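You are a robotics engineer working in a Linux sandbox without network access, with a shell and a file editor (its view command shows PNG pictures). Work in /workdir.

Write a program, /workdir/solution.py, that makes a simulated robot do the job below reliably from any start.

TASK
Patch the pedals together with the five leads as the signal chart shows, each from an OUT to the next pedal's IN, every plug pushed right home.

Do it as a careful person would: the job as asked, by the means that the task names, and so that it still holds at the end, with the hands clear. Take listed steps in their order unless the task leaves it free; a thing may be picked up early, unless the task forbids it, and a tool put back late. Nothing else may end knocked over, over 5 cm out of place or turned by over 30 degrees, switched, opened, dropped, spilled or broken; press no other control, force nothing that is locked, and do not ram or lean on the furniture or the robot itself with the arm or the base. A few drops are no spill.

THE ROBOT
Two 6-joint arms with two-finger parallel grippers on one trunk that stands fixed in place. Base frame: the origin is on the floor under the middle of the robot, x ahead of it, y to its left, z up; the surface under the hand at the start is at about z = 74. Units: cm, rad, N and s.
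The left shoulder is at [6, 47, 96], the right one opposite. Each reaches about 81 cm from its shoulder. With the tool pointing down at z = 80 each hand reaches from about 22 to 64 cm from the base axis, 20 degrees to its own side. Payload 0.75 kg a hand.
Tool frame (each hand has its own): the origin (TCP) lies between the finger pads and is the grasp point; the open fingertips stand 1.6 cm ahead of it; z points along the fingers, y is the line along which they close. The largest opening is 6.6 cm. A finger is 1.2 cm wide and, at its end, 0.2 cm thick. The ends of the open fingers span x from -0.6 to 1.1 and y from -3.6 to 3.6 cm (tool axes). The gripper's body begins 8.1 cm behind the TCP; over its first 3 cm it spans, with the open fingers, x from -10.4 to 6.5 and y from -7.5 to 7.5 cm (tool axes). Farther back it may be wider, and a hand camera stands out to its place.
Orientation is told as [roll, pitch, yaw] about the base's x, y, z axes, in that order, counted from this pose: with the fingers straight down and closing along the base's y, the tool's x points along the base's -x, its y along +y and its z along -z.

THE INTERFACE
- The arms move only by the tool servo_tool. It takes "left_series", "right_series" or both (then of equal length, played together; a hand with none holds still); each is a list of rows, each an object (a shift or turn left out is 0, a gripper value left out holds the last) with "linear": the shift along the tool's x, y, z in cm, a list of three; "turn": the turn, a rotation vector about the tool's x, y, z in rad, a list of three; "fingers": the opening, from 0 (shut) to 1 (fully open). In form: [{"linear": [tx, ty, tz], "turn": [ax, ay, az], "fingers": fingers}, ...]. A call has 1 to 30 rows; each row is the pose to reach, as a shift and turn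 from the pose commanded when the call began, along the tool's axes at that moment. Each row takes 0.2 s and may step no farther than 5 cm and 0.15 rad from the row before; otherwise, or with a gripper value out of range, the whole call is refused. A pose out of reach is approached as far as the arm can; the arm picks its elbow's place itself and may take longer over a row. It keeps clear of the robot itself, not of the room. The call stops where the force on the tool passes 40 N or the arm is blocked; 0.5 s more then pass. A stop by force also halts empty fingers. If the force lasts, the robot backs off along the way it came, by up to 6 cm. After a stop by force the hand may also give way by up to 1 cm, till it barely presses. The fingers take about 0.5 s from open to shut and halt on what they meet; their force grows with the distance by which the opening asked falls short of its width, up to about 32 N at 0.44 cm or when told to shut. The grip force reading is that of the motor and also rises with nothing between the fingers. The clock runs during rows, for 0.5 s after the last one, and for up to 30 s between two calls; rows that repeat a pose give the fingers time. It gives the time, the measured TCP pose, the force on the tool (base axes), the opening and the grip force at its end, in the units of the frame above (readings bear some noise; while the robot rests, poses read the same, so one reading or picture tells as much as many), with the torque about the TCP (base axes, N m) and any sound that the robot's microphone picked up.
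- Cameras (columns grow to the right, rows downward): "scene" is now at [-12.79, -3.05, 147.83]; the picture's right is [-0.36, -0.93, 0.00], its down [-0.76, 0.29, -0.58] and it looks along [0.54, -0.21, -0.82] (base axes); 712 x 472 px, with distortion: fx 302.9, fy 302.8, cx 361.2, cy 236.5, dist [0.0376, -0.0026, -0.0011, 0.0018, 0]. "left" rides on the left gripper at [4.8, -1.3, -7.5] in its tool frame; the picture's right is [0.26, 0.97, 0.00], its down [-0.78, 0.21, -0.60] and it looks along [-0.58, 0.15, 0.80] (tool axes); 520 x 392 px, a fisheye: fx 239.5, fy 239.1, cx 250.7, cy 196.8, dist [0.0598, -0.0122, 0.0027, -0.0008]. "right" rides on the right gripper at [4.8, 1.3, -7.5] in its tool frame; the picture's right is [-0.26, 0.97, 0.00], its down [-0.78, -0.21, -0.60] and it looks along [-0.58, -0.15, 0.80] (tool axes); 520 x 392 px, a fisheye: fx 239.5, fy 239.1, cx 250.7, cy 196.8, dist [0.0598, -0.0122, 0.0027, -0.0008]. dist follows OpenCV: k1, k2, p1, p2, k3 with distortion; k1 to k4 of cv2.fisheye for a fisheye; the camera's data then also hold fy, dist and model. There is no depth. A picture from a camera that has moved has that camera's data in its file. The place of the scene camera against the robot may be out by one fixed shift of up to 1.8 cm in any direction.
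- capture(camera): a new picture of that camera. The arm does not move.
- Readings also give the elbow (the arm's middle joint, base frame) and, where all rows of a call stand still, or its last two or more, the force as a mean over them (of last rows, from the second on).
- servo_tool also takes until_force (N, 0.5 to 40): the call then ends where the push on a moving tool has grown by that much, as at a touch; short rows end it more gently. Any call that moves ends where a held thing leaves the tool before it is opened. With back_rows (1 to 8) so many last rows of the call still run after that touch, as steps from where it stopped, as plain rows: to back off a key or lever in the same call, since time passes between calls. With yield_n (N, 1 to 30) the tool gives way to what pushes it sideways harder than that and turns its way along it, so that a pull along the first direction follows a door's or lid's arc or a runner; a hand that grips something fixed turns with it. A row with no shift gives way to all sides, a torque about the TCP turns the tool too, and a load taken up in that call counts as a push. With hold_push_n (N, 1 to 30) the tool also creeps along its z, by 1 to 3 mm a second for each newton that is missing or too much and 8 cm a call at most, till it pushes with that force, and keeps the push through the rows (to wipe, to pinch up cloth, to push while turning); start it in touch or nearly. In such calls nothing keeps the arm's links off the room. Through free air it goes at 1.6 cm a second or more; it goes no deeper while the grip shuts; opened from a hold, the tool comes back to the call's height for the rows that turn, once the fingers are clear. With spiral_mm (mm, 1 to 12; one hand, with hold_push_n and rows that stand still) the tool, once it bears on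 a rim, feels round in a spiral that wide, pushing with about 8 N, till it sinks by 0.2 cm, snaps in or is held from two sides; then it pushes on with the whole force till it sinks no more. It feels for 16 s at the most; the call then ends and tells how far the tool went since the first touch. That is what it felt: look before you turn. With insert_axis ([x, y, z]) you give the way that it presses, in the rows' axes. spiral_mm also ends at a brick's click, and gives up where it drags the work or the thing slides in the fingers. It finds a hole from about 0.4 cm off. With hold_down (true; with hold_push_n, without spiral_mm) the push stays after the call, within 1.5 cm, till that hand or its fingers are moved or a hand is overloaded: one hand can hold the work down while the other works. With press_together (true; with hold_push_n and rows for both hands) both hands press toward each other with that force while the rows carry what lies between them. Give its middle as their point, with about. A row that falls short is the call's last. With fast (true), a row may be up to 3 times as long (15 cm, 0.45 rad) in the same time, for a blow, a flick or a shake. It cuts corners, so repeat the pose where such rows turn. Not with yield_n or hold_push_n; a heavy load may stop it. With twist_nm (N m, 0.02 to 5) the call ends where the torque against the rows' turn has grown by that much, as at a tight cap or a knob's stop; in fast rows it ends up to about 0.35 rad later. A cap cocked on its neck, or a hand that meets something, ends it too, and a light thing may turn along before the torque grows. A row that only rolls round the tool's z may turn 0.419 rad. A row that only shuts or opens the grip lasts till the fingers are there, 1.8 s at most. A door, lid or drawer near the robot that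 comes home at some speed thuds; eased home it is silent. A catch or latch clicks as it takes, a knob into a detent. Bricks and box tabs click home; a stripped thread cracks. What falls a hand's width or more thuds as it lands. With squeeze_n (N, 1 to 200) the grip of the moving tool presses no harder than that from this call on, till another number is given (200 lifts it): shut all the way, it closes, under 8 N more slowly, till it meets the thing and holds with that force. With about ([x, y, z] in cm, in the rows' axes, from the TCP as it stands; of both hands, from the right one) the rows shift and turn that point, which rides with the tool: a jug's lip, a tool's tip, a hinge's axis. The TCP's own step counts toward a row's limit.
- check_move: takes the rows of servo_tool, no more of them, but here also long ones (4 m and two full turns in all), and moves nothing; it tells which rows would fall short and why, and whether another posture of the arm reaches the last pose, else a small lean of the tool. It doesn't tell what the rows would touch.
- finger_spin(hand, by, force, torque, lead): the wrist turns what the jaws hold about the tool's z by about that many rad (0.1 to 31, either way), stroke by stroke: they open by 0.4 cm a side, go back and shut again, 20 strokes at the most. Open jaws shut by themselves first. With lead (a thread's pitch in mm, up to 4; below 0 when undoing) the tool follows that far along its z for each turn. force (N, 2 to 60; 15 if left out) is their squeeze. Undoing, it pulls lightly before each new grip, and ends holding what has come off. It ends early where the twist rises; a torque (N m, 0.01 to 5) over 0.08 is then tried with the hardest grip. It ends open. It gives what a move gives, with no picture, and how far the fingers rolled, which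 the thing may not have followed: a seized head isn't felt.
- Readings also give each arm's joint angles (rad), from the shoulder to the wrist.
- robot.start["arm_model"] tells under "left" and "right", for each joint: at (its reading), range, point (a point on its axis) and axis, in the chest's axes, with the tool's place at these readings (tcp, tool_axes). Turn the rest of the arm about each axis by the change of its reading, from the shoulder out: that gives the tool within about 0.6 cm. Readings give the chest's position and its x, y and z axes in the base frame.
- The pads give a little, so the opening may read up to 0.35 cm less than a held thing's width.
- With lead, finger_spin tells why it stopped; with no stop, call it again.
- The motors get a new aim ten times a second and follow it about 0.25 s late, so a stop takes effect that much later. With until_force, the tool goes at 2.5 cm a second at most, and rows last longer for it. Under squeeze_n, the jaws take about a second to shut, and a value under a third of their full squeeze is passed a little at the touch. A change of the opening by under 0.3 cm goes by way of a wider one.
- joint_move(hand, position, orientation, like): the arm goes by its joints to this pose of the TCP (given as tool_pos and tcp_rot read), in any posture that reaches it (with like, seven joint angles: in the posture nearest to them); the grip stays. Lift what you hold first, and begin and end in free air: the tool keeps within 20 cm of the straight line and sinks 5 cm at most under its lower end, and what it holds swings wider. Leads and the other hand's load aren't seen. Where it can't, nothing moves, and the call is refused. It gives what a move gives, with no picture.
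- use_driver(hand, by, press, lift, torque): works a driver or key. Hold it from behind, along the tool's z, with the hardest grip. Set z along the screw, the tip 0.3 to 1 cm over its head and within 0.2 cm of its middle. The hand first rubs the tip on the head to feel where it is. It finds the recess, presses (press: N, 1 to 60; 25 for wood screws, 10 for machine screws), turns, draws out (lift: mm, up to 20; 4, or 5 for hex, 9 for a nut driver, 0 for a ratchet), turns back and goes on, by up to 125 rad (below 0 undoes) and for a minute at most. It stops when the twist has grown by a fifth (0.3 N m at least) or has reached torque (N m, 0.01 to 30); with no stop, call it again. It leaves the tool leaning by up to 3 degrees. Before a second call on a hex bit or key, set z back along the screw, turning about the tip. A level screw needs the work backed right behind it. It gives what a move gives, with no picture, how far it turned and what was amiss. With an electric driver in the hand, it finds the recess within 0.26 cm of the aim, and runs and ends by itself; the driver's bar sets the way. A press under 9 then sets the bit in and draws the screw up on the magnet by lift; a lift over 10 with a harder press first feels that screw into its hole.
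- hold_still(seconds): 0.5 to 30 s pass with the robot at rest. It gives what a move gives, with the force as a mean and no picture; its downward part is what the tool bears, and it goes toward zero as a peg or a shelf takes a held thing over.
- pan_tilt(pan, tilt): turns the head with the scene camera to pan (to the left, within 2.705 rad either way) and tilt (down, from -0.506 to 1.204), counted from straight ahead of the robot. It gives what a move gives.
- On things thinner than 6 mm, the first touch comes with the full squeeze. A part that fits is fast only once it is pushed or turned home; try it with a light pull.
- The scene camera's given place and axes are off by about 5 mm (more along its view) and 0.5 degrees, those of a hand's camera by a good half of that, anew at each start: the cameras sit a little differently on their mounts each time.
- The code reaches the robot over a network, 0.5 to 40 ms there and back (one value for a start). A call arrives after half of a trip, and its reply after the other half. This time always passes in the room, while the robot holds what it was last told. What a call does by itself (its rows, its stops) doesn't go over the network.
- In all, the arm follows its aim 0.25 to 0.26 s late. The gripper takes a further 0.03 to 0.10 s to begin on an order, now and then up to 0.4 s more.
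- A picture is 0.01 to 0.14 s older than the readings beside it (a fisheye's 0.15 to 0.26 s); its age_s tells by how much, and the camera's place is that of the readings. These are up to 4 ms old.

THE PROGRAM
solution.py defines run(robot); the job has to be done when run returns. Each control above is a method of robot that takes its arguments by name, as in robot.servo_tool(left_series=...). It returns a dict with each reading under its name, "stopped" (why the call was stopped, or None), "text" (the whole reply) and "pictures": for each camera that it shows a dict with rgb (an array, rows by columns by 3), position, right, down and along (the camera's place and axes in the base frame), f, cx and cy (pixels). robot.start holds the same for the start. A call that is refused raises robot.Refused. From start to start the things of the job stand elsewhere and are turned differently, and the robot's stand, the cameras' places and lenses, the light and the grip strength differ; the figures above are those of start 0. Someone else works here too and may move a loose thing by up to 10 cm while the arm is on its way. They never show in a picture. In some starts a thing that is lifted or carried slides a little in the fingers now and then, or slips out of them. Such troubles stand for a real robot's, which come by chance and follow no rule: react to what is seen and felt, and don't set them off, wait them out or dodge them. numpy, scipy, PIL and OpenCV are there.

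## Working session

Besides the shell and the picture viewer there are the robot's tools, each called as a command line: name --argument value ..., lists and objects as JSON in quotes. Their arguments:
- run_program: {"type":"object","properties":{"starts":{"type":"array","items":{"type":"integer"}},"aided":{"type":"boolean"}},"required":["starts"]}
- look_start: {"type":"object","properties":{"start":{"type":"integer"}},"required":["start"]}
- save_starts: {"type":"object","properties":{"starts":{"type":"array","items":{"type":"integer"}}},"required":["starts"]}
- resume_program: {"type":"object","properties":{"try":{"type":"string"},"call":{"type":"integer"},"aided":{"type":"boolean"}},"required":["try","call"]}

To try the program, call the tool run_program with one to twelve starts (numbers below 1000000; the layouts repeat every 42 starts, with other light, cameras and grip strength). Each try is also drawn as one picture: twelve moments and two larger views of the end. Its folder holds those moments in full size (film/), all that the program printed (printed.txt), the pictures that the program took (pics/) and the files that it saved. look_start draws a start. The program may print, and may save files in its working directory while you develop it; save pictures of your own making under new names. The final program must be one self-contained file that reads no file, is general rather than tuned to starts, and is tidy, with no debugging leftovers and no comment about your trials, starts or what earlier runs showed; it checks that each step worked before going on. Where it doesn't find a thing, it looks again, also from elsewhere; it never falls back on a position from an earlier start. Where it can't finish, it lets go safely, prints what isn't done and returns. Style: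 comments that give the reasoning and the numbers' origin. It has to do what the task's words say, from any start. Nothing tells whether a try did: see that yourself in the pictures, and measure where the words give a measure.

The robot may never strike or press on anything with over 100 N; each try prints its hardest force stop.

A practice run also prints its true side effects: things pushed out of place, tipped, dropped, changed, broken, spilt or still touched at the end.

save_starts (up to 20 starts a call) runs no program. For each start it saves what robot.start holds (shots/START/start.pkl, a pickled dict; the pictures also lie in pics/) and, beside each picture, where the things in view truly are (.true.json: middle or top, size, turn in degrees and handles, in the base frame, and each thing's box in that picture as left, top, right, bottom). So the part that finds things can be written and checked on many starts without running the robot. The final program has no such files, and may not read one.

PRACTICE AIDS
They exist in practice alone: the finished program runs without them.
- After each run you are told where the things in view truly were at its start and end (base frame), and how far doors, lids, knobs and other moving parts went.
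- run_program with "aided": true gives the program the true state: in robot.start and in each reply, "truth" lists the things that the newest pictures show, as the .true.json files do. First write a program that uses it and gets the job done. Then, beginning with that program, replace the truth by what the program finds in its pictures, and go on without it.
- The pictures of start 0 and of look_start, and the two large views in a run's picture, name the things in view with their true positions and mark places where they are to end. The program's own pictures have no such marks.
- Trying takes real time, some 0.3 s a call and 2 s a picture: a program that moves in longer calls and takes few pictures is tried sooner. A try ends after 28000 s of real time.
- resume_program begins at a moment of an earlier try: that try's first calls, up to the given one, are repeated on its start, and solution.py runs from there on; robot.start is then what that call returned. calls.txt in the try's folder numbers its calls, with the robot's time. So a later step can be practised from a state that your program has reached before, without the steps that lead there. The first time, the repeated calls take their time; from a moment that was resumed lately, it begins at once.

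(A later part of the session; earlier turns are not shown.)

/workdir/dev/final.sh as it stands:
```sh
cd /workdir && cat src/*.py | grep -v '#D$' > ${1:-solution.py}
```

run_program --starts '[445,1003,1008,1009,1017,1015]' --aided true

```text
start 445: the program ran to its end; ended at 904 s after 593 calls; force stops 8, the hardest at 40 N; side effects: none; picture: runs/042_start445/film.png
truly, at the start (base frame, cm): red patch lead middle [21.2, 9.9, 74.4]; red plug middle [32.9, 13.5, 74.6], turned -86.0 degrees; red plug middle [33.1, 8.1, 74.7], turned -85.0 degrees; yellow patch lead middle [30.4, 7.2, 74.3]; yellow plug middle [42.1, 10.1, 74.6], turned -89.0 degrees; yellow plug middle [42.2, 4.9, 74.6], turned -89.0 degrees; blue patch lead middle [28.4, -10.8, 74.5]; blue plug middle [37.9, -3.2, 74.6], turned -62.0 degrees; blue plug middle [40.1, -7.7, 74.7], turned -63.0 degrees; white patch lead middle [28.7, -14.4, 74.5]; white plug middle [41.4, -15.3, 74.6], turned -105.0 degrees; white plug middle [38.6, -20.4, 74.6], turned -104.0 degrees; green patch lead middle [21.2, -34.1, 74.3]; green plug middle [32.3, -29.4, 74.6], turned -79.0 degrees; green plug middle [33.3, -34.5, 74.6], turned -79.0 degrees; pedalboard middle [54.7, -1.9, 78.5], turned -88.0 degrees
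truly, at the end (base frame, cm): red patch lead middle [36.9, 11.2, 76.5]; red plug middle [47.6, 19.1, 78.6], turned -88.0 degrees; red plug middle [48.1, 4.3, 78.6], turned -88.0 degrees; yellow patch lead middle [36.9, 6.7, 76.7]; yellow plug middle [47.8, 13.5, 78.6], turned -88.0 degrees; yellow plug middle [48.2, 0.7, 78.6], turned -88.0 degrees; blue patch lead middle [37.0, 2.2, 77.2]; blue plug middle [47.9, 9.9, 78.6], turned -88.0 degrees; blue plug middle [48.4, -4.9, 78.6], turned -88.0 degrees; white patch lead middle [37.9, -20.9, 76.4]; white plug middle [48.7, -14.1, 78.6], turned -88.0 degrees; white plug middle [49.1, -26.9, 78.6], turned -88.0 degrees; green patch lead middle [38.6, -16.2, 78.1]; green plug middle [49.0, -23.3, 78.6], turned -89.0 degrees; green plug middle [48.5, -8.5, 78.6], turned -87.0 degrees; scrap tray middle [36.5, 75.3, 75.5], turned -90.0 degrees
All five leads are patched, and every plug was seen right home.
1 troubles

start 1003: the program ran to its end; ended at 764 s after 540 calls; force stops 0; side effects: none; picture: runs/042_start1003/film.png
truly, at the start (base frame, cm): red patch lead middle [41.1, 40.9, 74.3]; red plug middle [53.2, 40.6, 74.6], turned -104.0 degrees; red plug middle [52.0, 35.5, 74.6], turned -104.0 degrees; yellow patch lead middle [26.1, 16.7, 74.3]; yellow plug middle [38.1, 17.9, 74.6], turned -97.0 degrees; yellow plug middle [37.5, 12.8, 74.6], turned -97.0 degrees; blue patch lead middle [27.9, 3.9, 74.3]; blue plug middle [40.0, 4.5, 74.6], turned -100.0 degrees; blue plug middle [39.1, -0.7, 74.6], turned -100.0 degrees; white patch lead middle [30.5, -5.8, 74.3]; white plug middle [42.4, -7.9, 74.6], turned -112.0 degrees; white plug middle [40.4, -12.7, 74.6], turned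 -112.0 degrees; green patch lead middle [30.7, -23.3, 74.3]; green plug middle [42.6, -21.6, 74.6], turned -94.0 degrees; green plug middle [42.2, -26.8, 74.6], turned -94.0 degrees; pedalboard middle [54.3, 1.5, 78.5], turned -90.0 degrees
truly, at the end (base frame, cm): red patch lead middle [37.6, 10.6, 77.4]; red plug middle [47.7, 4.3, 78.6], turned -90.0 degrees; red plug middle [47.8, 17.1, 78.6], turned -89.0 degrees; yellow patch lead middle [36.9, 15.3, 76.5]; yellow plug middle [47.7, 22.7, 78.6], turned -89.0 degrees; yellow plug middle [47.8, 7.9, 78.6], turned -90.0 degrees; blue patch lead middle [36.7, 6.1, 77.2]; blue plug middle [47.8, 13.5, 78.6], turned -89.0 degrees; blue plug middle [47.9, -1.3, 78.6], turned -90.0 degrees; white patch lead middle [37.2, -11.7, 76.3]; white plug middle [47.9, -4.9, 78.6], turned -90.0 degrees; white plug middle [47.9, -19.7, 78.6], turned -90.0 degrees; green patch lead middle [36.6, -16.9, 77.1]; green plug middle [47.9, -10.5, 78.6], turned -90.0 degrees; green plug middle [47.9, -23.3, 78.6], turned -90.0 degrees; valve holder middle [41.5, -80.4, 75.3], turned -90.0 degrees
All five leads are patched, and every plug was seen right home.
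1 troubles

start 1008: the program ran to its end; ended at 869 s after 593 calls; force stops 3, the hardest at 40 N; side effects: none; picture: runs/042_start1008/film.png
truly, at the start (base frame, cm): red patch lead middle [23.9, 21.6, 74.3]; red plug middle [35.6, 24.2, 74.6], turned -91.0 degrees; red plug middle [35.8, 18.9, 74.6], turned -89.0 degrees; yellow patch lead middle [20.6, 17.3, 74.5]; yellow plug middle [32.0, 13.3, 74.7], turned -120.0 degrees; yellow plug middle [29.3, 9.2, 74.6], turned -122.0 degrees; blue patch lead middle [21.8, -3.4, 74.3]; blue plug middle [33.2, 0.5, 74.6], turned -83.0 degrees; blue plug middle [33.8, -4.6, 74.6], turned -83.0 degrees; white patch lead middle [24.0, -15.9, 74.3]; white plug middle [35.2, -11.5, 74.6], turned -81.0 degrees; white plug middle [36.0, -16.7, 74.6], turned -81.0 degrees; green patch lead middle [23.9, -31.3, 74.3]; green plug middle [32.7, -23.0, 74.6], turned -59.0 degrees; green plug middle [35.4, -27.5, 74.6], turned -59.0 degrees; pedalboard middle [48.4, -2.1, 78.5], turned -90.0 degrees
truly, at the end (base frame, cm): red patch lead middle [34.7, 6.4, 77.1]; red plug middle [41.9, 13.5, 78.6], turned -90.0 degrees; red plug middle [41.9, 0.7, 78.6], turned -89.0 degrees; yellow patch lead middle [31.2, 12.4, 76.3]; yellow plug middle [41.9, 19.1, 78.6], turned -89.0 degrees; yellow plug middle [41.9, 4.3, 78.6], turned -90.0 degrees; blue patch lead middle [30.8, 2.5, 77.0]; blue plug middle [41.9, 9.9, 78.6], turned -90.0 degrees; blue plug middle [41.9, -4.9, 78.6], turned -90.0 degrees; white patch lead middle [31.0, -16.1, 76.6]; white plug middle [41.9, -8.5, 78.6], turned -90.0 degrees; white plug middle [42.0, -23.3, 78.6], turned -90.0 degrees; green patch lead middle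 [30.9, -20.6, 76.5]; green plug middle [41.9, -14.1, 78.6], turned -90.0 degrees; green plug middle [42.0, -26.9, 78.6], turned -90.0 degrees; scrap tray middle [31.5, 80.3, 75.5], turned -90.0 degrees
All five leads are patched, and every plug was seen right home.
1 troubles

start 1009: the program ran to its end; ended at 847 s after 586 calls; force stops 0; side effects: none; picture: runs/042_start1009/film.png
truly, at the start (base frame, cm): red patch lead middle [20.5, 34.1, 74.3]; red plug middle [31.3, 39.6, 74.6], turned -75.0 degrees; red plug middle [32.6, 34.6, 74.6], turned -75.0 degrees; yellow patch lead middle [25.0, 24.5, 74.3]; yellow plug middle [37.0, 24.1, 74.6], turned -104.0 degrees; yellow plug middle [35.8, 19.1, 74.6], turned -104.0 degrees; blue patch lead middle [22.2, 3.2, 74.5]; blue plug middle [31.7, 10.6, 74.6], turned -64.0 degrees; blue plug middle [33.9, 5.9, 74.6], turned -64.0 degrees; white patch lead middle [19.9, 0.4, 74.4]; white plug middle [31.9, 0.9, 74.6], turned -98.0 degrees; white plug middle [31.1, -4.3, 74.6], turned -101.0 degrees; green patch lead middle [24.8, -20.2, 74.3]; green plug middle [33.6, -11.9, 74.6], turned -59.0 degrees; green plug middle [36.3, -16.4, 74.6], turned -59.0 degrees; pedalboard middle [49.6, 11.5, 78.5], turned -92.0 degrees
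truly, at the end (base frame, cm): red patch lead middle [32.5, 26.1, 77.2]; red plug middle [44.0, 33.0, 78.6], turned -93.0 degrees; red plug middle [43.3, 18.2, 78.6], turned -92.0 degrees; yellow patch lead middle [32.4, 21.4, 76.7]; yellow plug middle [43.7, 27.4, 78.6], turned -92.0 degrees; yellow plug middle [43.2, 14.6, 78.6], turned -93.0 degrees; blue patch lead middle [32.2, 16.9, 76.9]; blue plug middle [43.6, 23.8, 78.6], turned -92.0 degrees; blue plug middle [43.0, 9.0, 78.6], turned -93.0 degrees; white patch lead middle [31.7, -1.5, 76.4]; white plug middle [42.9, 5.4, 78.6], turned -92.0 degrees; white plug middle [42.2, -9.4, 78.6], turned -93.0 degrees; green patch lead middle [31.2, -6.1, 76.7]; green plug middle [42.6, -0.2, 78.6], turned -92.0 degrees; green plug middle [42.1, -13.0, 78.6], turned -93.0 degrees; valve holder middle [36.5, -75.4, 75.3], turned -90.0 degrees
All five leads are patched, and every plug was seen right home.
2 troubles

start 1017: the program ran to its end; ended at 778 s after 533 calls; force stops 13, the hardest at 40 N; side effects: none; picture: runs/042_start1017/film.png
truly, at the start (base frame, cm): red patch lead middle [31.8, 25.3, 74.3]; red plug middle [43.2, 29.4, 74.6], turned -83.0 degrees; red plug middle [43.9, 24.3, 74.6], turned -83.0 degrees; yellow patch lead middle [28.4, 5.2, 74.3]; yellow plug middle [40.5, 5.5, 74.6], turned -101.0 degrees; yellow plug middle [39.5, 0.4, 74.6], turned -101.0 degrees; blue patch lead middle [27.7, -7.1, 74.3]; blue plug middle [39.6, -4.7, 74.6], turned -91.0 degrees; blue plug middle [39.5, -9.9, 74.6], turned -91.0 degrees; white patch lead middle [30.7, -28.2, 74.3]; white plug middle [39.8, -20.4, 74.6], turned -62.0 degrees; white plug middle [42.3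, -24.9, 74.6], turned -62.0 degrees; green patch lead middle [31.0, -39.0, 74.3]; green plug middle [42.5, -35.3, 74.6], turned -84.0 degrees; green plug middle [43.0, -40.5, 74.6], turned -84.0 degrees; pedalboard middle [56.7, -8.9, 78.5], turned -91.0 degrees
truly, at the end (base frame, cm): red patch lead middle [40.4, 0.5, 77.3]; red plug middle [50.4, -6.0, 78.6], turned -91.0 degrees; red plug middle [50.6, 6.7, 78.6], turned -90.0 degrees; yellow patch lead middle [39.7, 5.3, 76.5]; yellow plug middle [50.7, 12.3, 78.6], turned -91.0 degrees; yellow plug middle [50.5, -2.4, 78.6], turned -92.0 degrees; blue patch lead middle [39.4, -4.4, 76.9]; blue plug middle [50.6, 3.1, 78.6], turned -91.0 degrees; blue plug middle [50.3, -11.6, 78.6], turned -91.0 degrees; white patch lead middle [39.1, -22.5, 77.0]; white plug middle [50.3, -15.2, 78.6], turned -91.0 degrees; white plug middle [50.0, -30.0, 78.6], turned -91.0 degrees; green patch lead middle [38.8, -27.0, 77.2]; green plug middle [50.2, -20.8, 78.6], turned -91.0 degrees; green plug middle [49.9, -33.6, 78.6], turned -91.0 degrees; scrap tray middle [36.5, 75.3, 75.5], turned -90.0 degrees
All five leads are patched, and every plug was seen right home.
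1 troubles

start 1015: the program ran to its end; ended at 929 s after 639 calls; force stops 1, the hardest at 40 N; side effects: none; picture: runs/042_start1015/film.png
truly, at the start (base frame, cm): red patch lead middle [22.8, 26.5, 74.3]; red plug middle [32.0, 34.3, 74.6], turned -62.0 degrees; red plug middle [34.4, 29.7, 74.6], turned -62.0 degrees; yellow patch lead middle [21.9, 18.5, 74.3]; yellow plug middle [33.0, 23.1, 74.6], turned -80.0 degrees; yellow plug middle [33.9, 18.0, 74.6], turned -80.0 degrees; blue patch lead middle [23.8, 4.2, 74.4]; blue plug middle [33.1, 12.0, 74.6], turned -62.0 degrees; blue plug middle [35.5, 7.3, 74.6], turned -63.0 degrees; white patch lead middle [19.6, 3.5, 74.6]; white plug middle [31.4, 0.1, 74.7], turned -115.0 degrees; white plug middle [28.4, -4.3, 74.7], turned -118.0 degrees; green patch lead middle [19.6, -18.0, 74.3]; green plug middle [31.5, -15.8, 74.6], turned -91.0 degrees; green plug middle [31.3, -21.0, 74.6], turned -91.0 degrees; pedalboard middle [48.7, 9.4, 78.5], turned -91.0 degrees
truly, at the end (base frame, cm): red patch lead middle [31.4, 23.4, 76.8]; red plug middle [42.6, 30.7, 78.6], turned -91.0 degrees; red plug middle [42.3, 15.9, 78.6], turned -91.0 degrees; yellow patch lead middle [31.3, 19.0, 76.5]; yellow plug middle [42.5, 25.1, 78.6], turned -91.0 degrees; yellow plug middle [42.3, 12.3, 78.6], turned -91.0 degrees; blue patch lead middle [31.4, 14.4, 76.5]; blue plug middle [42.4, 21.5, 78.6], turned -91.0 degrees; blue plug middle [42.2, 6.7, 78.6], turned -91.0 degrees; white patch lead middle [31.1, -4.1, 76.5]; white plug middle [42.1, 3.1, 78.6], turned -91.0 degrees; white plug middle [41.9, -11.7, 78.6], turned -91.0 degrees; green patch lead middle [30.6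, -8.7, 77.3]; green plug middle [42.0, -2.5, 78.6], turned -91.0 degrees; green plug middle [41.8, -15.3, 78.6], turned -91.0 degrees; valve holder middle [36.5, -75.4, 75.3], turned -90.0 degrees
All five leads are patched, and every plug was seen right home.
3 troubles
```

```bash
cd /workdir && sh dev/final.sh && for d in runs/040_*; do echo "== $d"; grep -E 'FAULT (fake|short)|TROUBLE|NOT HOME|Traceback|START OVER|RIM| plan ' $d/say.txt | cut -c1-110; done
```

```text
== runs/040_*grep: runs/040_*/say.txt: No such file or directory
```

```bash
cd /workdir && wc -l solution.py && grep -nE 'say\(|note\(|#D' solution.py | head; awk 'length>120' solution.py | wc -l; python -c "import ast;ast.parse(open('solution.py').read());print('ok')"; python -m pyflakes solution.py 2>&1 | head; grep -E 'FAULT|TROUBLE|NOT HOME|Traceback' runs/042_*/say.txt | head -40
```

```text
1790 solution.py
0
ok
python3.13: No module named pyflakes
runs/042_start1003/say.txt:0 FAULT casts {'todo': {1: 'fake', 5: 'short', 4: 'short'}, 'same': set(), 'scene': array([0.8 , 1.09, 1.14]), 'left': array([1.19, 0.81, 1.03]), 'right': array([1.24, 0.92, 0.88])}
runs/042_start1003/say.txt:92 FAULT fake yellow CHORUS IN
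runs/042_start1003/say.txt:99 TROUBLE the yellow plug is not to be seen in CHORUS IN
runs/042_start1003/say.txt:252 FAULT short red FUZZ IN
runs/042_start1003/say.txt:261 NOT HOME 2 1.475
runs/042_start1003/say.txt:302 FAULT short red CHORUS OUT
runs/042_start1003/say.txt:488 FAULT short green ECHO OUT
runs/042_start1003/say.txt:500 NOT HOME 11 1.925
runs/042_start1008/say.txt:0 FAULT casts {'todo': {0: 'fake', 7: 'short', 6: 'short'}, 'same': set(), 'scene': array([0.8 , 1.09, 1.14]), 'left': array([1.05, 0.81, 1.18]), 'right': array([1.21, 0.99, 0.83])}
runs/042_start1008/say.txt:55 FAULT fake green REVERB IN
runs/042_start1008/say.txt:62 TROUBLE the green plug is not to be seen in REVERB IN
runs/042_start1008/say.txt:142 FAULT short green ECHO OUT
runs/042_start1008/say.txt:151 NOT HOME 11 1.8
runs/042_start1008/say.txt:390 FAULT short red FUZZ IN
runs/042_start1008/say.txt:401 NOT HOME 2 1.6500000000000001
runs/042_start1008/say.txt:444 FAULT short red CHORUS OUT
runs/042_start1008/say.txt:458 NOT HOME 5 1.55
runs/042_start1009/say.txt:0 FAULT casts {'todo': {2: 'fake', 0: 'short', 1: 'short'}, 'same': set(), 'scene': array([1.24, 0.86, 0.94]), 'left': array([1.09, 1.14, 0.8 ]), 'right': array([1.13, 0.8 , 1.1 ])}
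runs/042_start1009/say.txt:54 TROUBLE the left arm was stopped: stopped in row 15 (left hand): the held thing left the tool; the commanded pose is now the measured one
runs/042_start1009/say.txt:86 FAULT short white DRIVE OUT
runs/042_start1009/say.txt:98 NOT HOME 7 1.625
runs/042_start1009/say.txt:142 FAULT short white ECHO IN
runs/042_start1009/say.txt:154 NOT HOME 10 1.85
runs/042_start1009/say.txt:193 FAULT fake green REVERB IN
runs/042_start1009/say.txt:200 TROUBLE the green plug is not to be seen in REVERB IN
runs/042_start1009/say.txt:274 FAULT short green ECHO OUT
runs/042_start1009/say.txt:286 NOT HOME 11 1.875
runs/042_start1015/say.txt:0 FAULT casts {'todo': {6: 'fake', 4: 'short', 1: 'short'}, 'same': set(), 'scene': array([1.22, 0.84, 0.98]), 'left': array([0.8 , 1.15, 1.08]), 'right': array([0.81, 1.04, 1.19])}
runs/042_start1015/say.txt:107 FAULT short white ECHO IN
runs/042_start1015/say.txt:117 NOT HOME 10 1.6
runs/042_start1015/say.txt:257 FAULT short green REVERB IN
runs/042_start1015/say.txt:269 NOT HOME 8 1.6
runs/042_start1015/say.txt:310 FAULT short green ECHO OUT
runs/042_start1015/say.txt:322 NOT HOME 11 1.55
runs/042_start1015/say.txt:365 FAULT fake yellow FUZZ IN
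runs/042_start1015/say.txt:372 TROUBLE the yellow plug is not to be seen in FUZZ IN
runs/042_start1015/say.txt:394 TROUBLE the yellow plug lay awkwardly
runs/042_start1015/say.txt:455 TROUBLE the yellow plug moved as the fingers came near
runs/042_start1017/say.txt:0 FAULT casts {'todo': {3: 'fake', 7: 'short', 8: 'short'}, 'same': set(), 'scene': array([0.81, 1.17, 1.05]), 'left': array([1.16, 1.07, 0.81]), 'right': array([1.24, 0.94, 0.86])}
runs/042_start1017/say.txt:180 FAULT fake yellow CHORUS IN
```

```bash
cd /workdir && sed -n 1,420p solution.py
```

```text
"""Patch six pedals together with five leads, in the order that the signal chart shows.

The head camera reads the chart and finds the board and the plugs. Each arm is then calibrated on the
jacks, since its true pose is some degrees off its readings. Plug by plug: grip the barrel where it
lies (the table sets it level), line it up with the jack in the hand's camera, push till it snaps home,
let go and check it. Units are cm, rad and N; names that end in _deg are degrees. A pose with four numbers
is (x, y, z, heading). The sizes and paints of things are as measured in the cameras' pictures.
"""
import contextlib
import copy
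import functools
import itertools

import cv2
import numpy as np
from scipy.optimize import least_squares, linear_sum_assignment
from scipy.spatial.transform import Rotation

UP = np.array([0., 0., 1.])
TABLE_Z, FULL_OPENING = 74., 6.6  # given with the robot

# The plug, along its axis from its middle: 7 long, of which 3 go into the jack.
PLUG_RADIUS = .65
TIP = 3.5
HOME_DEPTH = 3.
GRIP = -1.5  # on the barrel, with the fingers clear of the pedal when the plug is home
CABLE, SHAFT = -5.6, 2.  # where else it can be taken up: just behind its rubber boot, and amid its shaft
LEAD_LENGTH = 37.  # from the middle of one plug to that of the other

# The board: six pedals in a row, with IN on the left and OUT on the right of the face toward the robot.
PEDAL_PITCH = 9.2
JACK_SIDE = 1.8  # from the middle of the face
JACK_HEIGHT = 4.6  # above the table
PEDAL_TOP, KNOB_TOP = 3.1, 4.5  # above the jacks
BOARD_DEPTH, BOARD_LENGTH = 11.8, 57.
CHART_DEPTH = 23.  # behind the jacks

# Paints in middling light. Only their ratios count, so that exposure and colour cast drop out.
WOOD, METAL, RUBBER = (77, 61, 47), (205, 200, 190), (36, 34, 32)
LEADS = {'red': (160, 58, 50), 'yellow': (180, 147, 50), 'blue': (55, 84, 138),
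         'white': (190, 185, 170), 'green': (54, 114, 68)}
PEDALS = {'TUNER': (125, 120, 102), 'FUZZ': (122, 34, 26), 'CHORUS': (31, 59, 94),
          'DRIVE': (132, 95, 12), 'REVERB': (66, 44, 80), 'ECHO': (34, 72, 40)}
RING, HOLE = (88, 79, 69), (26, 24, 20)


class Trouble(Exception):
    """A step did not work; the text tells what was seen or felt."""


# ---------------------------------------------------------------- geometry

def turned(vector):
    return cv2.Rodrigues(np.asarray(vector, float))[0]


def turn_of(matrix):
    return Rotation.from_matrix(matrix).as_rotvec()


def ahead(heading):
    """The level unit vector at this heading (or one for each of several headings)."""
    return np.stack([np.cos(heading), np.sin(heading), 0 * np.asarray(heading)], -1)


def leftward(heading):
    return ahead(np.asarray(heading) + np.pi / 2)


def wrapped(angle):
    return (angle + np.pi) % (2 * np.pi) - np.pi


def span(low, high, step):
    """Evenly spaced values from low to high, about one step apart."""
    return np.linspace(low, high, int(round(abs(high - low) / step)) + 1)


def grid(*axes):
    return np.array(list(itertools.product(*axes)), float)


# ---------------------------------------------------------------- pictures and template matching

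def tint(rgb):
    """Red against green, blue against yellow, and brightness, all as logarithms.

    Light then only adds a constant. Brightness gets less weight, as shadows and glare upset it, and
    the 8 levels added keep the grain of dark pixels down.
    """
    r, g, b = np.moveaxis(np.log(np.asarray(rgb, np.float32) + 8), -1, 0)
    return np.stack([r - g, b - (r + g) / 2, .2 * (r + g + b)], -1)


class View:
    """A picture with its camera's pose. The fourth channel is 1 where the room can be seen."""

    def __init__(self, picture):
        self.lens = picture
        self.eye = np.array(picture['position'], float)
        self.axes = np.array([picture['right'], picture['down'], picture['along']], float).T
        rows, columns = np.indices(picture['rgb'].shape[:2])
        lit = np.hypot(columns - picture['cx'], rows - picture['cy']) < 1.17 * picture['f']  # a fisheye's circle
        self.image = np.dstack([tint(picture['rgb']), lit | (picture['model'] != 'fisheye')]).astype(np.float32)

    def project(self, points, eye=None, axes=None):
        eye, axes = (self.eye, self.axes) if eye is None else (eye, axes)
        x, y, z = np.moveaxis((points - eye) @ axes, -1, 0)
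        k = self.lens['dist']
        if self.lens['model'] == 'fisheye':
            radius = np.hypot(x, y) + 1e-9
            angle = np.arctan2(radius, z)
            a2 = angle * angle
            scale = angle * (1 + a2 * (k[0] + a2 * (k[1] + a2 * (k[2] + a2 * k[3])))) / radius
            x, y = x * scale, y * scale
        else:
            x, y = x / np.maximum(z, 1), y / np.maximum(z, 1)
            r2 = x * x + y * y
            scale = 1 + r2 * (k[0] + r2 * (k[1] + r2 * k[4]))
            x, y = (x * scale + 2 * k[2] * x * y + k[3] * (r2 + 2 * x * x),
                    y * scale + 2 * k[3] * x * y + k[2] * (r2 + 2 * y * y))
        return np.stack([x * self.lens['f'] + self.lens['cx'], y * self.lens['fy'] + self.lens['cy']], -1)

    def sample(self, points):
        """The picture at a two-dimensional array of points of the room."""
        return cv2.remap(self.image, self.project(points).astype(np.float32), None, cv2.INTER_LINEAR)

    def silhouette(self, corners):
        """The pixels that the convex body with these corners covers. Its edges bend in the picture."""
        share = np.linspace(0, 1, 6)[:, None, None, None]
        edges = (share * corners[:, None] + (1 - share) * corners[None]).reshape(-1, 3)
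        # The lens model would fold what lies behind the camera back into the picture.
        edges = edges[(edges - self.eye) @ self.axes[:, 2] > .05 * np.linalg.norm(edges - self.eye, axis=1)]
        covered = np.zeros(self.image.shape[:2], np.uint8)
        if len(edges):
            cv2.fillConvexPoly(covered, cv2.convexHull(np.rint(8 * self.project(edges)).astype(np.int32)), 1, shift=3)
        return covered

    def hide(self, corners):
        self.image[self.silhouette(corners) > 0, 3] = 0

    def hide_long(self, corners):
        """Hide a box that is long from left to right slice by slice, as its outline is not convex in a fisheye."""
        ends = corners[np.argsort(corners[:, 1])].reshape(2, -1, 3)
        faces = np.linspace(*(end[np.lexsort(end.T[::2])] for end in ends), 13)
        for near, far in zip(faces, faces[1:]):
            self.hide(np.vstack([near, far]))


def likeness(seen, template):
    """Correlation (at most 1) of each row of samples with the template, over what can be seen.

    The floors under the variances make faint or mostly hidden matches score low. A thing in plain sight
    scores 0.7 or more and a chance likeness about 0.4, so the bars for a match are set between the two.
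    """
    w = seen[..., 3] / len(template)
    share = w.sum(1, keepdims=True) + 1e-6
    weighted = seen[..., :3] * w[..., None]
    sum_seen, sum_template = weighted.sum(1), w @ template
    both = weighted.reshape(len(w), -1) @ template.ravel() - (sum_seen * sum_template / share).sum(1)
    spread = np.einsum('mnc,mnc->m', weighted, seen[..., :3]) - (sum_seen ** 2 / share).sum(1)
    own = w @ (template ** 2).sum(1) - (sum_template ** 2 / share).sum(1)
    return both / np.sqrt((spread + .004) * (own + .1 * template.var(0).sum()))


def climb(score, starts, steps, halvings=3):
    """The best of some starting poses, bettered by a pattern search: (pose, its score)."""
    starts = np.atleast_2d(starts)
    values = np.concatenate([score(part) for part in np.array_split(starts, len(starts) // 500 + 1)])
    best, value = starts[values.argmax()], values.max()
    pattern = grid(*[(0, -step, step) if step else (0,) for step in steps])
    for _ in range(4 * halvings):
        values = score(best + pattern)
        best, value = best + pattern[values.argmax()], values.max()
        if values.argmax() == 0:
            pattern, halvings = pattern / 2, halvings - 1
            if not halvings:
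                break
    return best, float(value)


def laid(poses, points):
    """Points given as (ahead, left, up), put down at each of the poses (x, y, z, heading)."""
    poses = np.atleast_2d(poses)
    frames = np.stack([ahead(poses[:, 3]), leftward(poses[:, 3]), np.tile(UP, (len(poses), 1))], 1)
    return poses[:, None, :3] + points @ frames


def cells(low, high, step):
    """Where to draw a template from low to high: three times as finely as it is sampled."""
    count = 3 * int(round((high - low) / step))
    return low + (np.arange(count) + .5) * (high - low) / count


def thinned(drawn):
    return drawn[1::3, 1::3].reshape(-1, drawn.shape[-1]).astype(np.float32)


def as_seen(drawn, pixel):
    """The tints of a drawing as a camera gives them: it blurs colour more than brightness.

    pixel is the size of one of the camera's pixels in cells of the drawing.
    """
    tints = tint(cv2.GaussianBlur(drawn, None, max(.7 * pixel, 1), borderType=cv2.BORDER_REPLICATE))
    tints[..., :2] = cv2.GaussianBlur(tints, None, 1.2 * pixel, borderType=cv2.BORDER_REPLICATE)[..., :2]
    return thinned(tints)


def paint_map(tints, paint, ground):
    """How much each pixel is of this paint rather than of the ground, from 0 to 1."""
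    wanted, seen = tint(paint) - tint(WOOD), tints[..., :3] - ground
    weights = np.array([1, 1, 1.5 if np.hypot(*tint(paint)[:2]) < .25 else .1], np.float32)
    wanted, seen = wanted * weights, seen * weights
    along = seen @ wanted / (wanted @ wanted)
    aside = np.linalg.norm(seen - along[..., None] * wanted, axis=-1) / np.linalg.norm(wanted)
    return np.clip(1.8 * along - 2 * aside, 0, 1)


def any_lead(seen, ground):
    """Which samples show the paint of one lead or another."""
    return np.max([paint_map(seen, paint, ground) for paint in LEADS.values()], 0) * seen[..., 3] > .5


def table_tint(view, points):
    """The table's tint in this picture. Most of the points that are in sight must show bare table."""
    table = view.sample(points[None])[0]
    return np.median(table[table[:, 3] >= table[:, 3].max(), :3], 0)


# ---------------------------------------------------------------- plugs

def plug_template(eye, pose, lead, step, end=4.8):
    """Sample points on the level plane through a plug's axis, up to end along it, and the tints seen there.

    Its parts are shaft, collar, barrel, boot and cable: (from, to, radius, paint). A pixel spans about 1/270 rad.
    """
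    parts = ((.5, TIP, .32, METAL), (-.1, .5, PLUG_RADIUS, METAL), (-3.5, -.1, PLUG_RADIUS, LEADS[lead]),
             (-4.5, -3.5, .42, RUBBER), (-7, -4.5, .23, LEADS[lead]))
    along, aside = np.meshgrid(cells(-5.8, end, step), cells(-1.25, 1.25, step))
    offset = eye - pose[:3]
    eye_along, eye_aside = offset @ ahead(pose[3]), offset @ leftward(pose[3])
    drawn = np.tile(np.float32(WOOD), along.shape + (1,))
    for height in span(-.6, .6, .1):
        at = along + (eye_along - along) * height / offset[2]
        radius = np.hypot(aside + (eye_aside - aside) * height / offset[2], height)
        for back, front, limit, paint in parts:
            drawn[(at > back) & (at <= front) & (radius < limit)] = paint
    return thinned(np.dstack([along, aside, 0 * along])), as_seen(drawn, 3 * np.linalg.norm(offset) / 270 / step)


def only_lead(view, lead, points):
    """A copy of the view in which other paint counts as hidden. The points are those of the table nearby.

    What belongs to the lead has the hue of its paint, of grey or of the table, or a mix of two of them.
    """
    hue = view.image[..., :2] - table_tint(view, points)[:2]
    grey, own = (tint(METAL) - tint(WOOD))[:2], 1.5 * (tint(LEADS[lead]) - tint(WOOD))[:2]
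    foreign = np.inf
    for start, way in [(0, grey)] + [(0, own), (grey, own - grey)] * (lead != 'white'):
        nearest = start + np.clip((hue - start) @ way / (way @ way), 0, 1)[..., None] * way
        foreign = np.minimum(foreign, np.linalg.norm(hue - nearest, axis=-1))
    foreign[view.lens['rgb'].min(-1) > 190] = 0  # only white and metal get this pale, and clipping spoils their hue
    result = copy.copy(view)
    result.image = np.dstack([view.image[..., :3], view.image[..., 3] * np.clip(2 - foreign / .15, 0, 1)])
    return result


def behind(pose):
    """Points of the table behind a plug, where a hand's camera sees it past the fingers."""
    return laid(np.r_[pose[:2], TABLE_Z, pose[3]], grid(span(-9, 0, .5), span(-6, 6, .5), [0]))[0]


def plug_scorer(view, points, template):
    """A function that scores the poses of a plug. It loses much by a hidden barrel, a little by a hidden shaft."""
    along, aside = points[:, 0], np.abs(points[:, 1])
    barrel, shaft = (np.abs(along + 1.8) < 1.5) & (aside < .5), (np.abs(along - 2) < 1.5) & (aside < .35)

    def score(poses):
        seen = view.sample(laid(poses, points))
        shown = np.minimum(1.6 * seen[:, barrel, 3].mean(1), 1) ** .5 * (.8 + .2 * seen[:, shaft, 3].mean(1))
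        return shown * likeness(seen, template)

    return score


def match_plug(view, lead, pose, reach, swing, step, fine):
    """The plug of this lead within reach and swing of the pose: (pose, score)."""
    shifts = span(-reach, reach, .4)
    starts = pose + grid(shifts, shifts, [0], span(-swing, swing, .15))
    pose, _ = climb(plug_scorer(view, *plug_template(view.eye, pose, lead, step)), starts, (.2, .2, 0, .06), 2)
    return climb(plug_scorer(view, *plug_template(view.eye, pose, lead, fine)), pose, (.1, .1, 0, .03))


def rival_score(view, pose):
    """How well a coloured plug fits where a white one seems to lie. Metal and glare can pass for white."""
    back = np.r_[pose[:3] - 1.6 * ahead(pose[3]), pose[3]]
    rivals = [match_plug(only_lead(view, lead, behind(pose)), lead, back, 1.6, 0, .3, .2)
              for lead in LEADS if lead != 'white']
    return max(score * (abs((rival - pose)[:3] @ leftward(pose[3])) < .6) for rival, score in rivals)


def match_bent(view, pose, looks, starts, steps):
    """A plug off the table, near a level pose: ((ahead, left, swing, nod), score).

    It swings and nods about the place where it is gripped. looks are (points, tints), matched together.
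    """
    def score(changes):
        shift, bend = np.insert(changes[:, None, :2], 2, 0, -1), np.insert(changes[:, None, 2:], 0, 0, -1)
        return np.mean([likeness(view.sample(laid(pose, points + shift + (points[:, :1] - GRIP) * bend)), tints)
                        for points, tints in looks], 0)

    return climb(score, starts, steps)


def is_bare(view, pose):
    """Whether the place of a plug's barrel is in sight and shows no lead. A barrel paints over half of it."""
    seen = view.sample(laid(pose, grid(span(-3.4, -1, .2), (-.4, 0, .4), [0])))
    return np.mean(seen[..., 3] * ~any_lead(seen, table_tint(view, behind(pose)))) > .75


def plug_corners(pose):
    """Two boxes, around a plug's barrel and around its shaft."""
    return [laid(pose, grid(ends, (-half, half), (-half, half)))[0]
            for ends, half in (((-4.5, .5), .62), ((.5, TIP), .33))]


def find_plugs(view, lead, low, high):
    """Likely plugs of a lead on the table between two corners, best first, as (pose, score)."""
    step = .25
    x, y = np.meshgrid(span(low[0], high[0], step), span(low[1], high[1], step))
    table = np.dstack([x, y, np.full(x.shape, TABLE_Z + PLUG_RADIUS)])
    seen, view = view.sample(table), only_lead(view, lead, table[::6, ::6].reshape(-1, 3))
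    # The table's own tint varies with the light, so it is taken from the 8 cm around each place.
    levels = np.clip((seen[::2, ::2, :3] - tint(WOOD)) * 80 + 128, 0, 255).astype(np.uint8)
    ground = cv2.resize((cv2.medianBlur(levels, 17) - np.float32(128)) / 80 + tint(WOOD), x.shape[::-1])
    paint = paint_map(seen, LEADS[lead], ground) * seen[..., 3]
    blobs = cv2.GaussianBlur(paint, None, 2.5) - cv2.GaussianBlur(paint, None, 8)
    found = []
    for _ in range(16 if lead == 'white' else 6):  # the metal of all ten plugs passes for white
        peak = np.unravel_index(blobs.argmax(), blobs.shape)
        if blobs[peak] < .08:
            break
        blobs[np.hypot(x - x[peak], y - y[peak]) < 1.8] = 0
        # The blob is the barrel, whose middle lies 1.8 behind the plug's.
        headings = span(-np.pi, np.pi, .17)[1:]
        barrel = np.array([x[peak], y[peak], TABLE_Z + PLUG_RADIUS])
        from_above = plug_template(barrel + np.linalg.norm(view.eye - barrel) * UP, np.r_[barrel, 0], lead, .35)
        starts = np.vstack([np.c_[barrel + a * ahead(headings) + b * leftward(headings), headings]
                            for a, b in grid(span(.4, 3.2, .7), (-.35, 0, .35))])
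        pose, _ = climb(plug_scorer(view, *from_above), starts, (.2, .2, 0, .08), 1)
        # Shaft and cable look alike from afar, so try it the other way round as well.
        reverse = np.r_[pose[:3] - 3.2 * ahead(pose[3]), wrapped(pose[3] + np.pi)]
        found += [match_plug(view, lead, pose, 0, 0, .3, .2), match_plug(view, lead, reverse, .4, 0, .3, .2)]
    found.sort(key=lambda match: -match[1])
    kept = []
    for pose, score in found:
        barrel = pose[:3] - 1.8 * ahead(pose[3])
        if all(np.linalg.norm(barrel - other[:3] + 1.8 * ahead(other[3])) > 1.3 for other, _ in kept):
            kept.append((pose, score))
    return kept


def crossings(view, leads, spot):
    """Where two leads' cables lie across each other around a spot of the table: [(upper, lower, point)]."""
    step = .1
    x, y = np.meshgrid(spot[0] + span(-12, 12, step), spot[1] + span(-12, 12, step))
    seen = view.sample(np.dstack([x, y, np.full(x.shape, TABLE_Z + .4)]))
    ground = np.median(seen[seen[..., 3] > 0, :3], 0)
    lit = seen[..., 3] * (seen[..., 2] > ground[2] - .05)  # black rubber has a bluish tint
    owner = np.argmax([np.full(x.shape, .5)] + [paint_map(seen, LEADS[lead], ground) * lit for lead in leads], 0)
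    paints = [cv2.GaussianBlur(np.float32(owner == k), None, 1.2) for k in (1, 2)]

    def both_ways(paint, angle, length):
        shift = np.rint(length / step * ahead(angle)[1::-1]).astype(int)
        return np.minimum(np.roll(paint, shift, (0, 1)), np.roll(paint, -shift, (0, 1)))

    # The upper cable runs through the point, and the lower one shows on both sides, at an angle to it.
    angles, scores = span(0, np.pi, .1)[1:], []
    for above, below in (paints, paints[::-1]):
        through = [np.minimum(above, both_ways(above, angle, .8)) for angle in angles]
        broken = np.array([np.maximum(both_ways(below, angle, .8), both_ways(below, angle, 1.3)) for angle in angles])
        scores.append(np.max([np.minimum(through[k], broken[np.abs(np.sin(angles - angle)) > .35].max(0))
                              for k, angle in enumerate(angles)], 0) - below)
    scores, found = np.array(scores), []
    while scores.max() > .5:
        upper, *peak = np.unravel_index(scores.argmax(), scores.shape)
        point = np.array([x[tuple(peak)], y[tuple(peak)]])
        found.append((leads[upper], leads[1 - upper], point))
        distance = np.hypot(x - point[0], y - point[1])
        scores[upper, distance < 2] = scores[1 - upper, distance < 1] = 0
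    return found


def free_grip(view, pose, failed):
    """Where along a plug's barrel, and how wide open, the fingertips come down on the least of other leads."""
    along, aside = np.meshgrid(span(-5, 1, .1), span(-3, 3, .1))
    points = np.dstack([along, aside, 0 * along])
    seen = view.sample(laid(pose, points.reshape(-1, 3)).reshape(points.shape))
    ground = np.median(seen[(np.abs(aside) > .8) & (seen[..., 3] > 0), :3], 0)
    busy, choices = any_lead(seen, ground), []
    for place, opening in grid((GRIP + .3, GRIP, GRIP - .4, GRIP - .8, GRIP - 1.2), (2.5, 2, 1.6)):
        under = (np.abs(along - place) < .9) & (np.abs(aside) > .85) & (np.abs(aside) < opening / 2 + .5)
        area = .01 * np.sum(busy & under)
        choices.append((area + .05 * abs(place - GRIP) - .06 * opening + .2 * failed.count(place), place, opening))
    return min(choices)[1:]


# ---------------------------------------------------------------- the board and the chart

class Board:
    """The row of pedals. Its pose is that of the middle of the line of jacks, facing into them.

    Jack 2k is the IN and jack 2k + 1 the OUT of the k-th pedal from the left.
    """

    def __init__(self, pose, pedals):
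        self.pose, self.pedals = np.array(pose, float), pedals

    @staticmethod
    def offset(jack):
```

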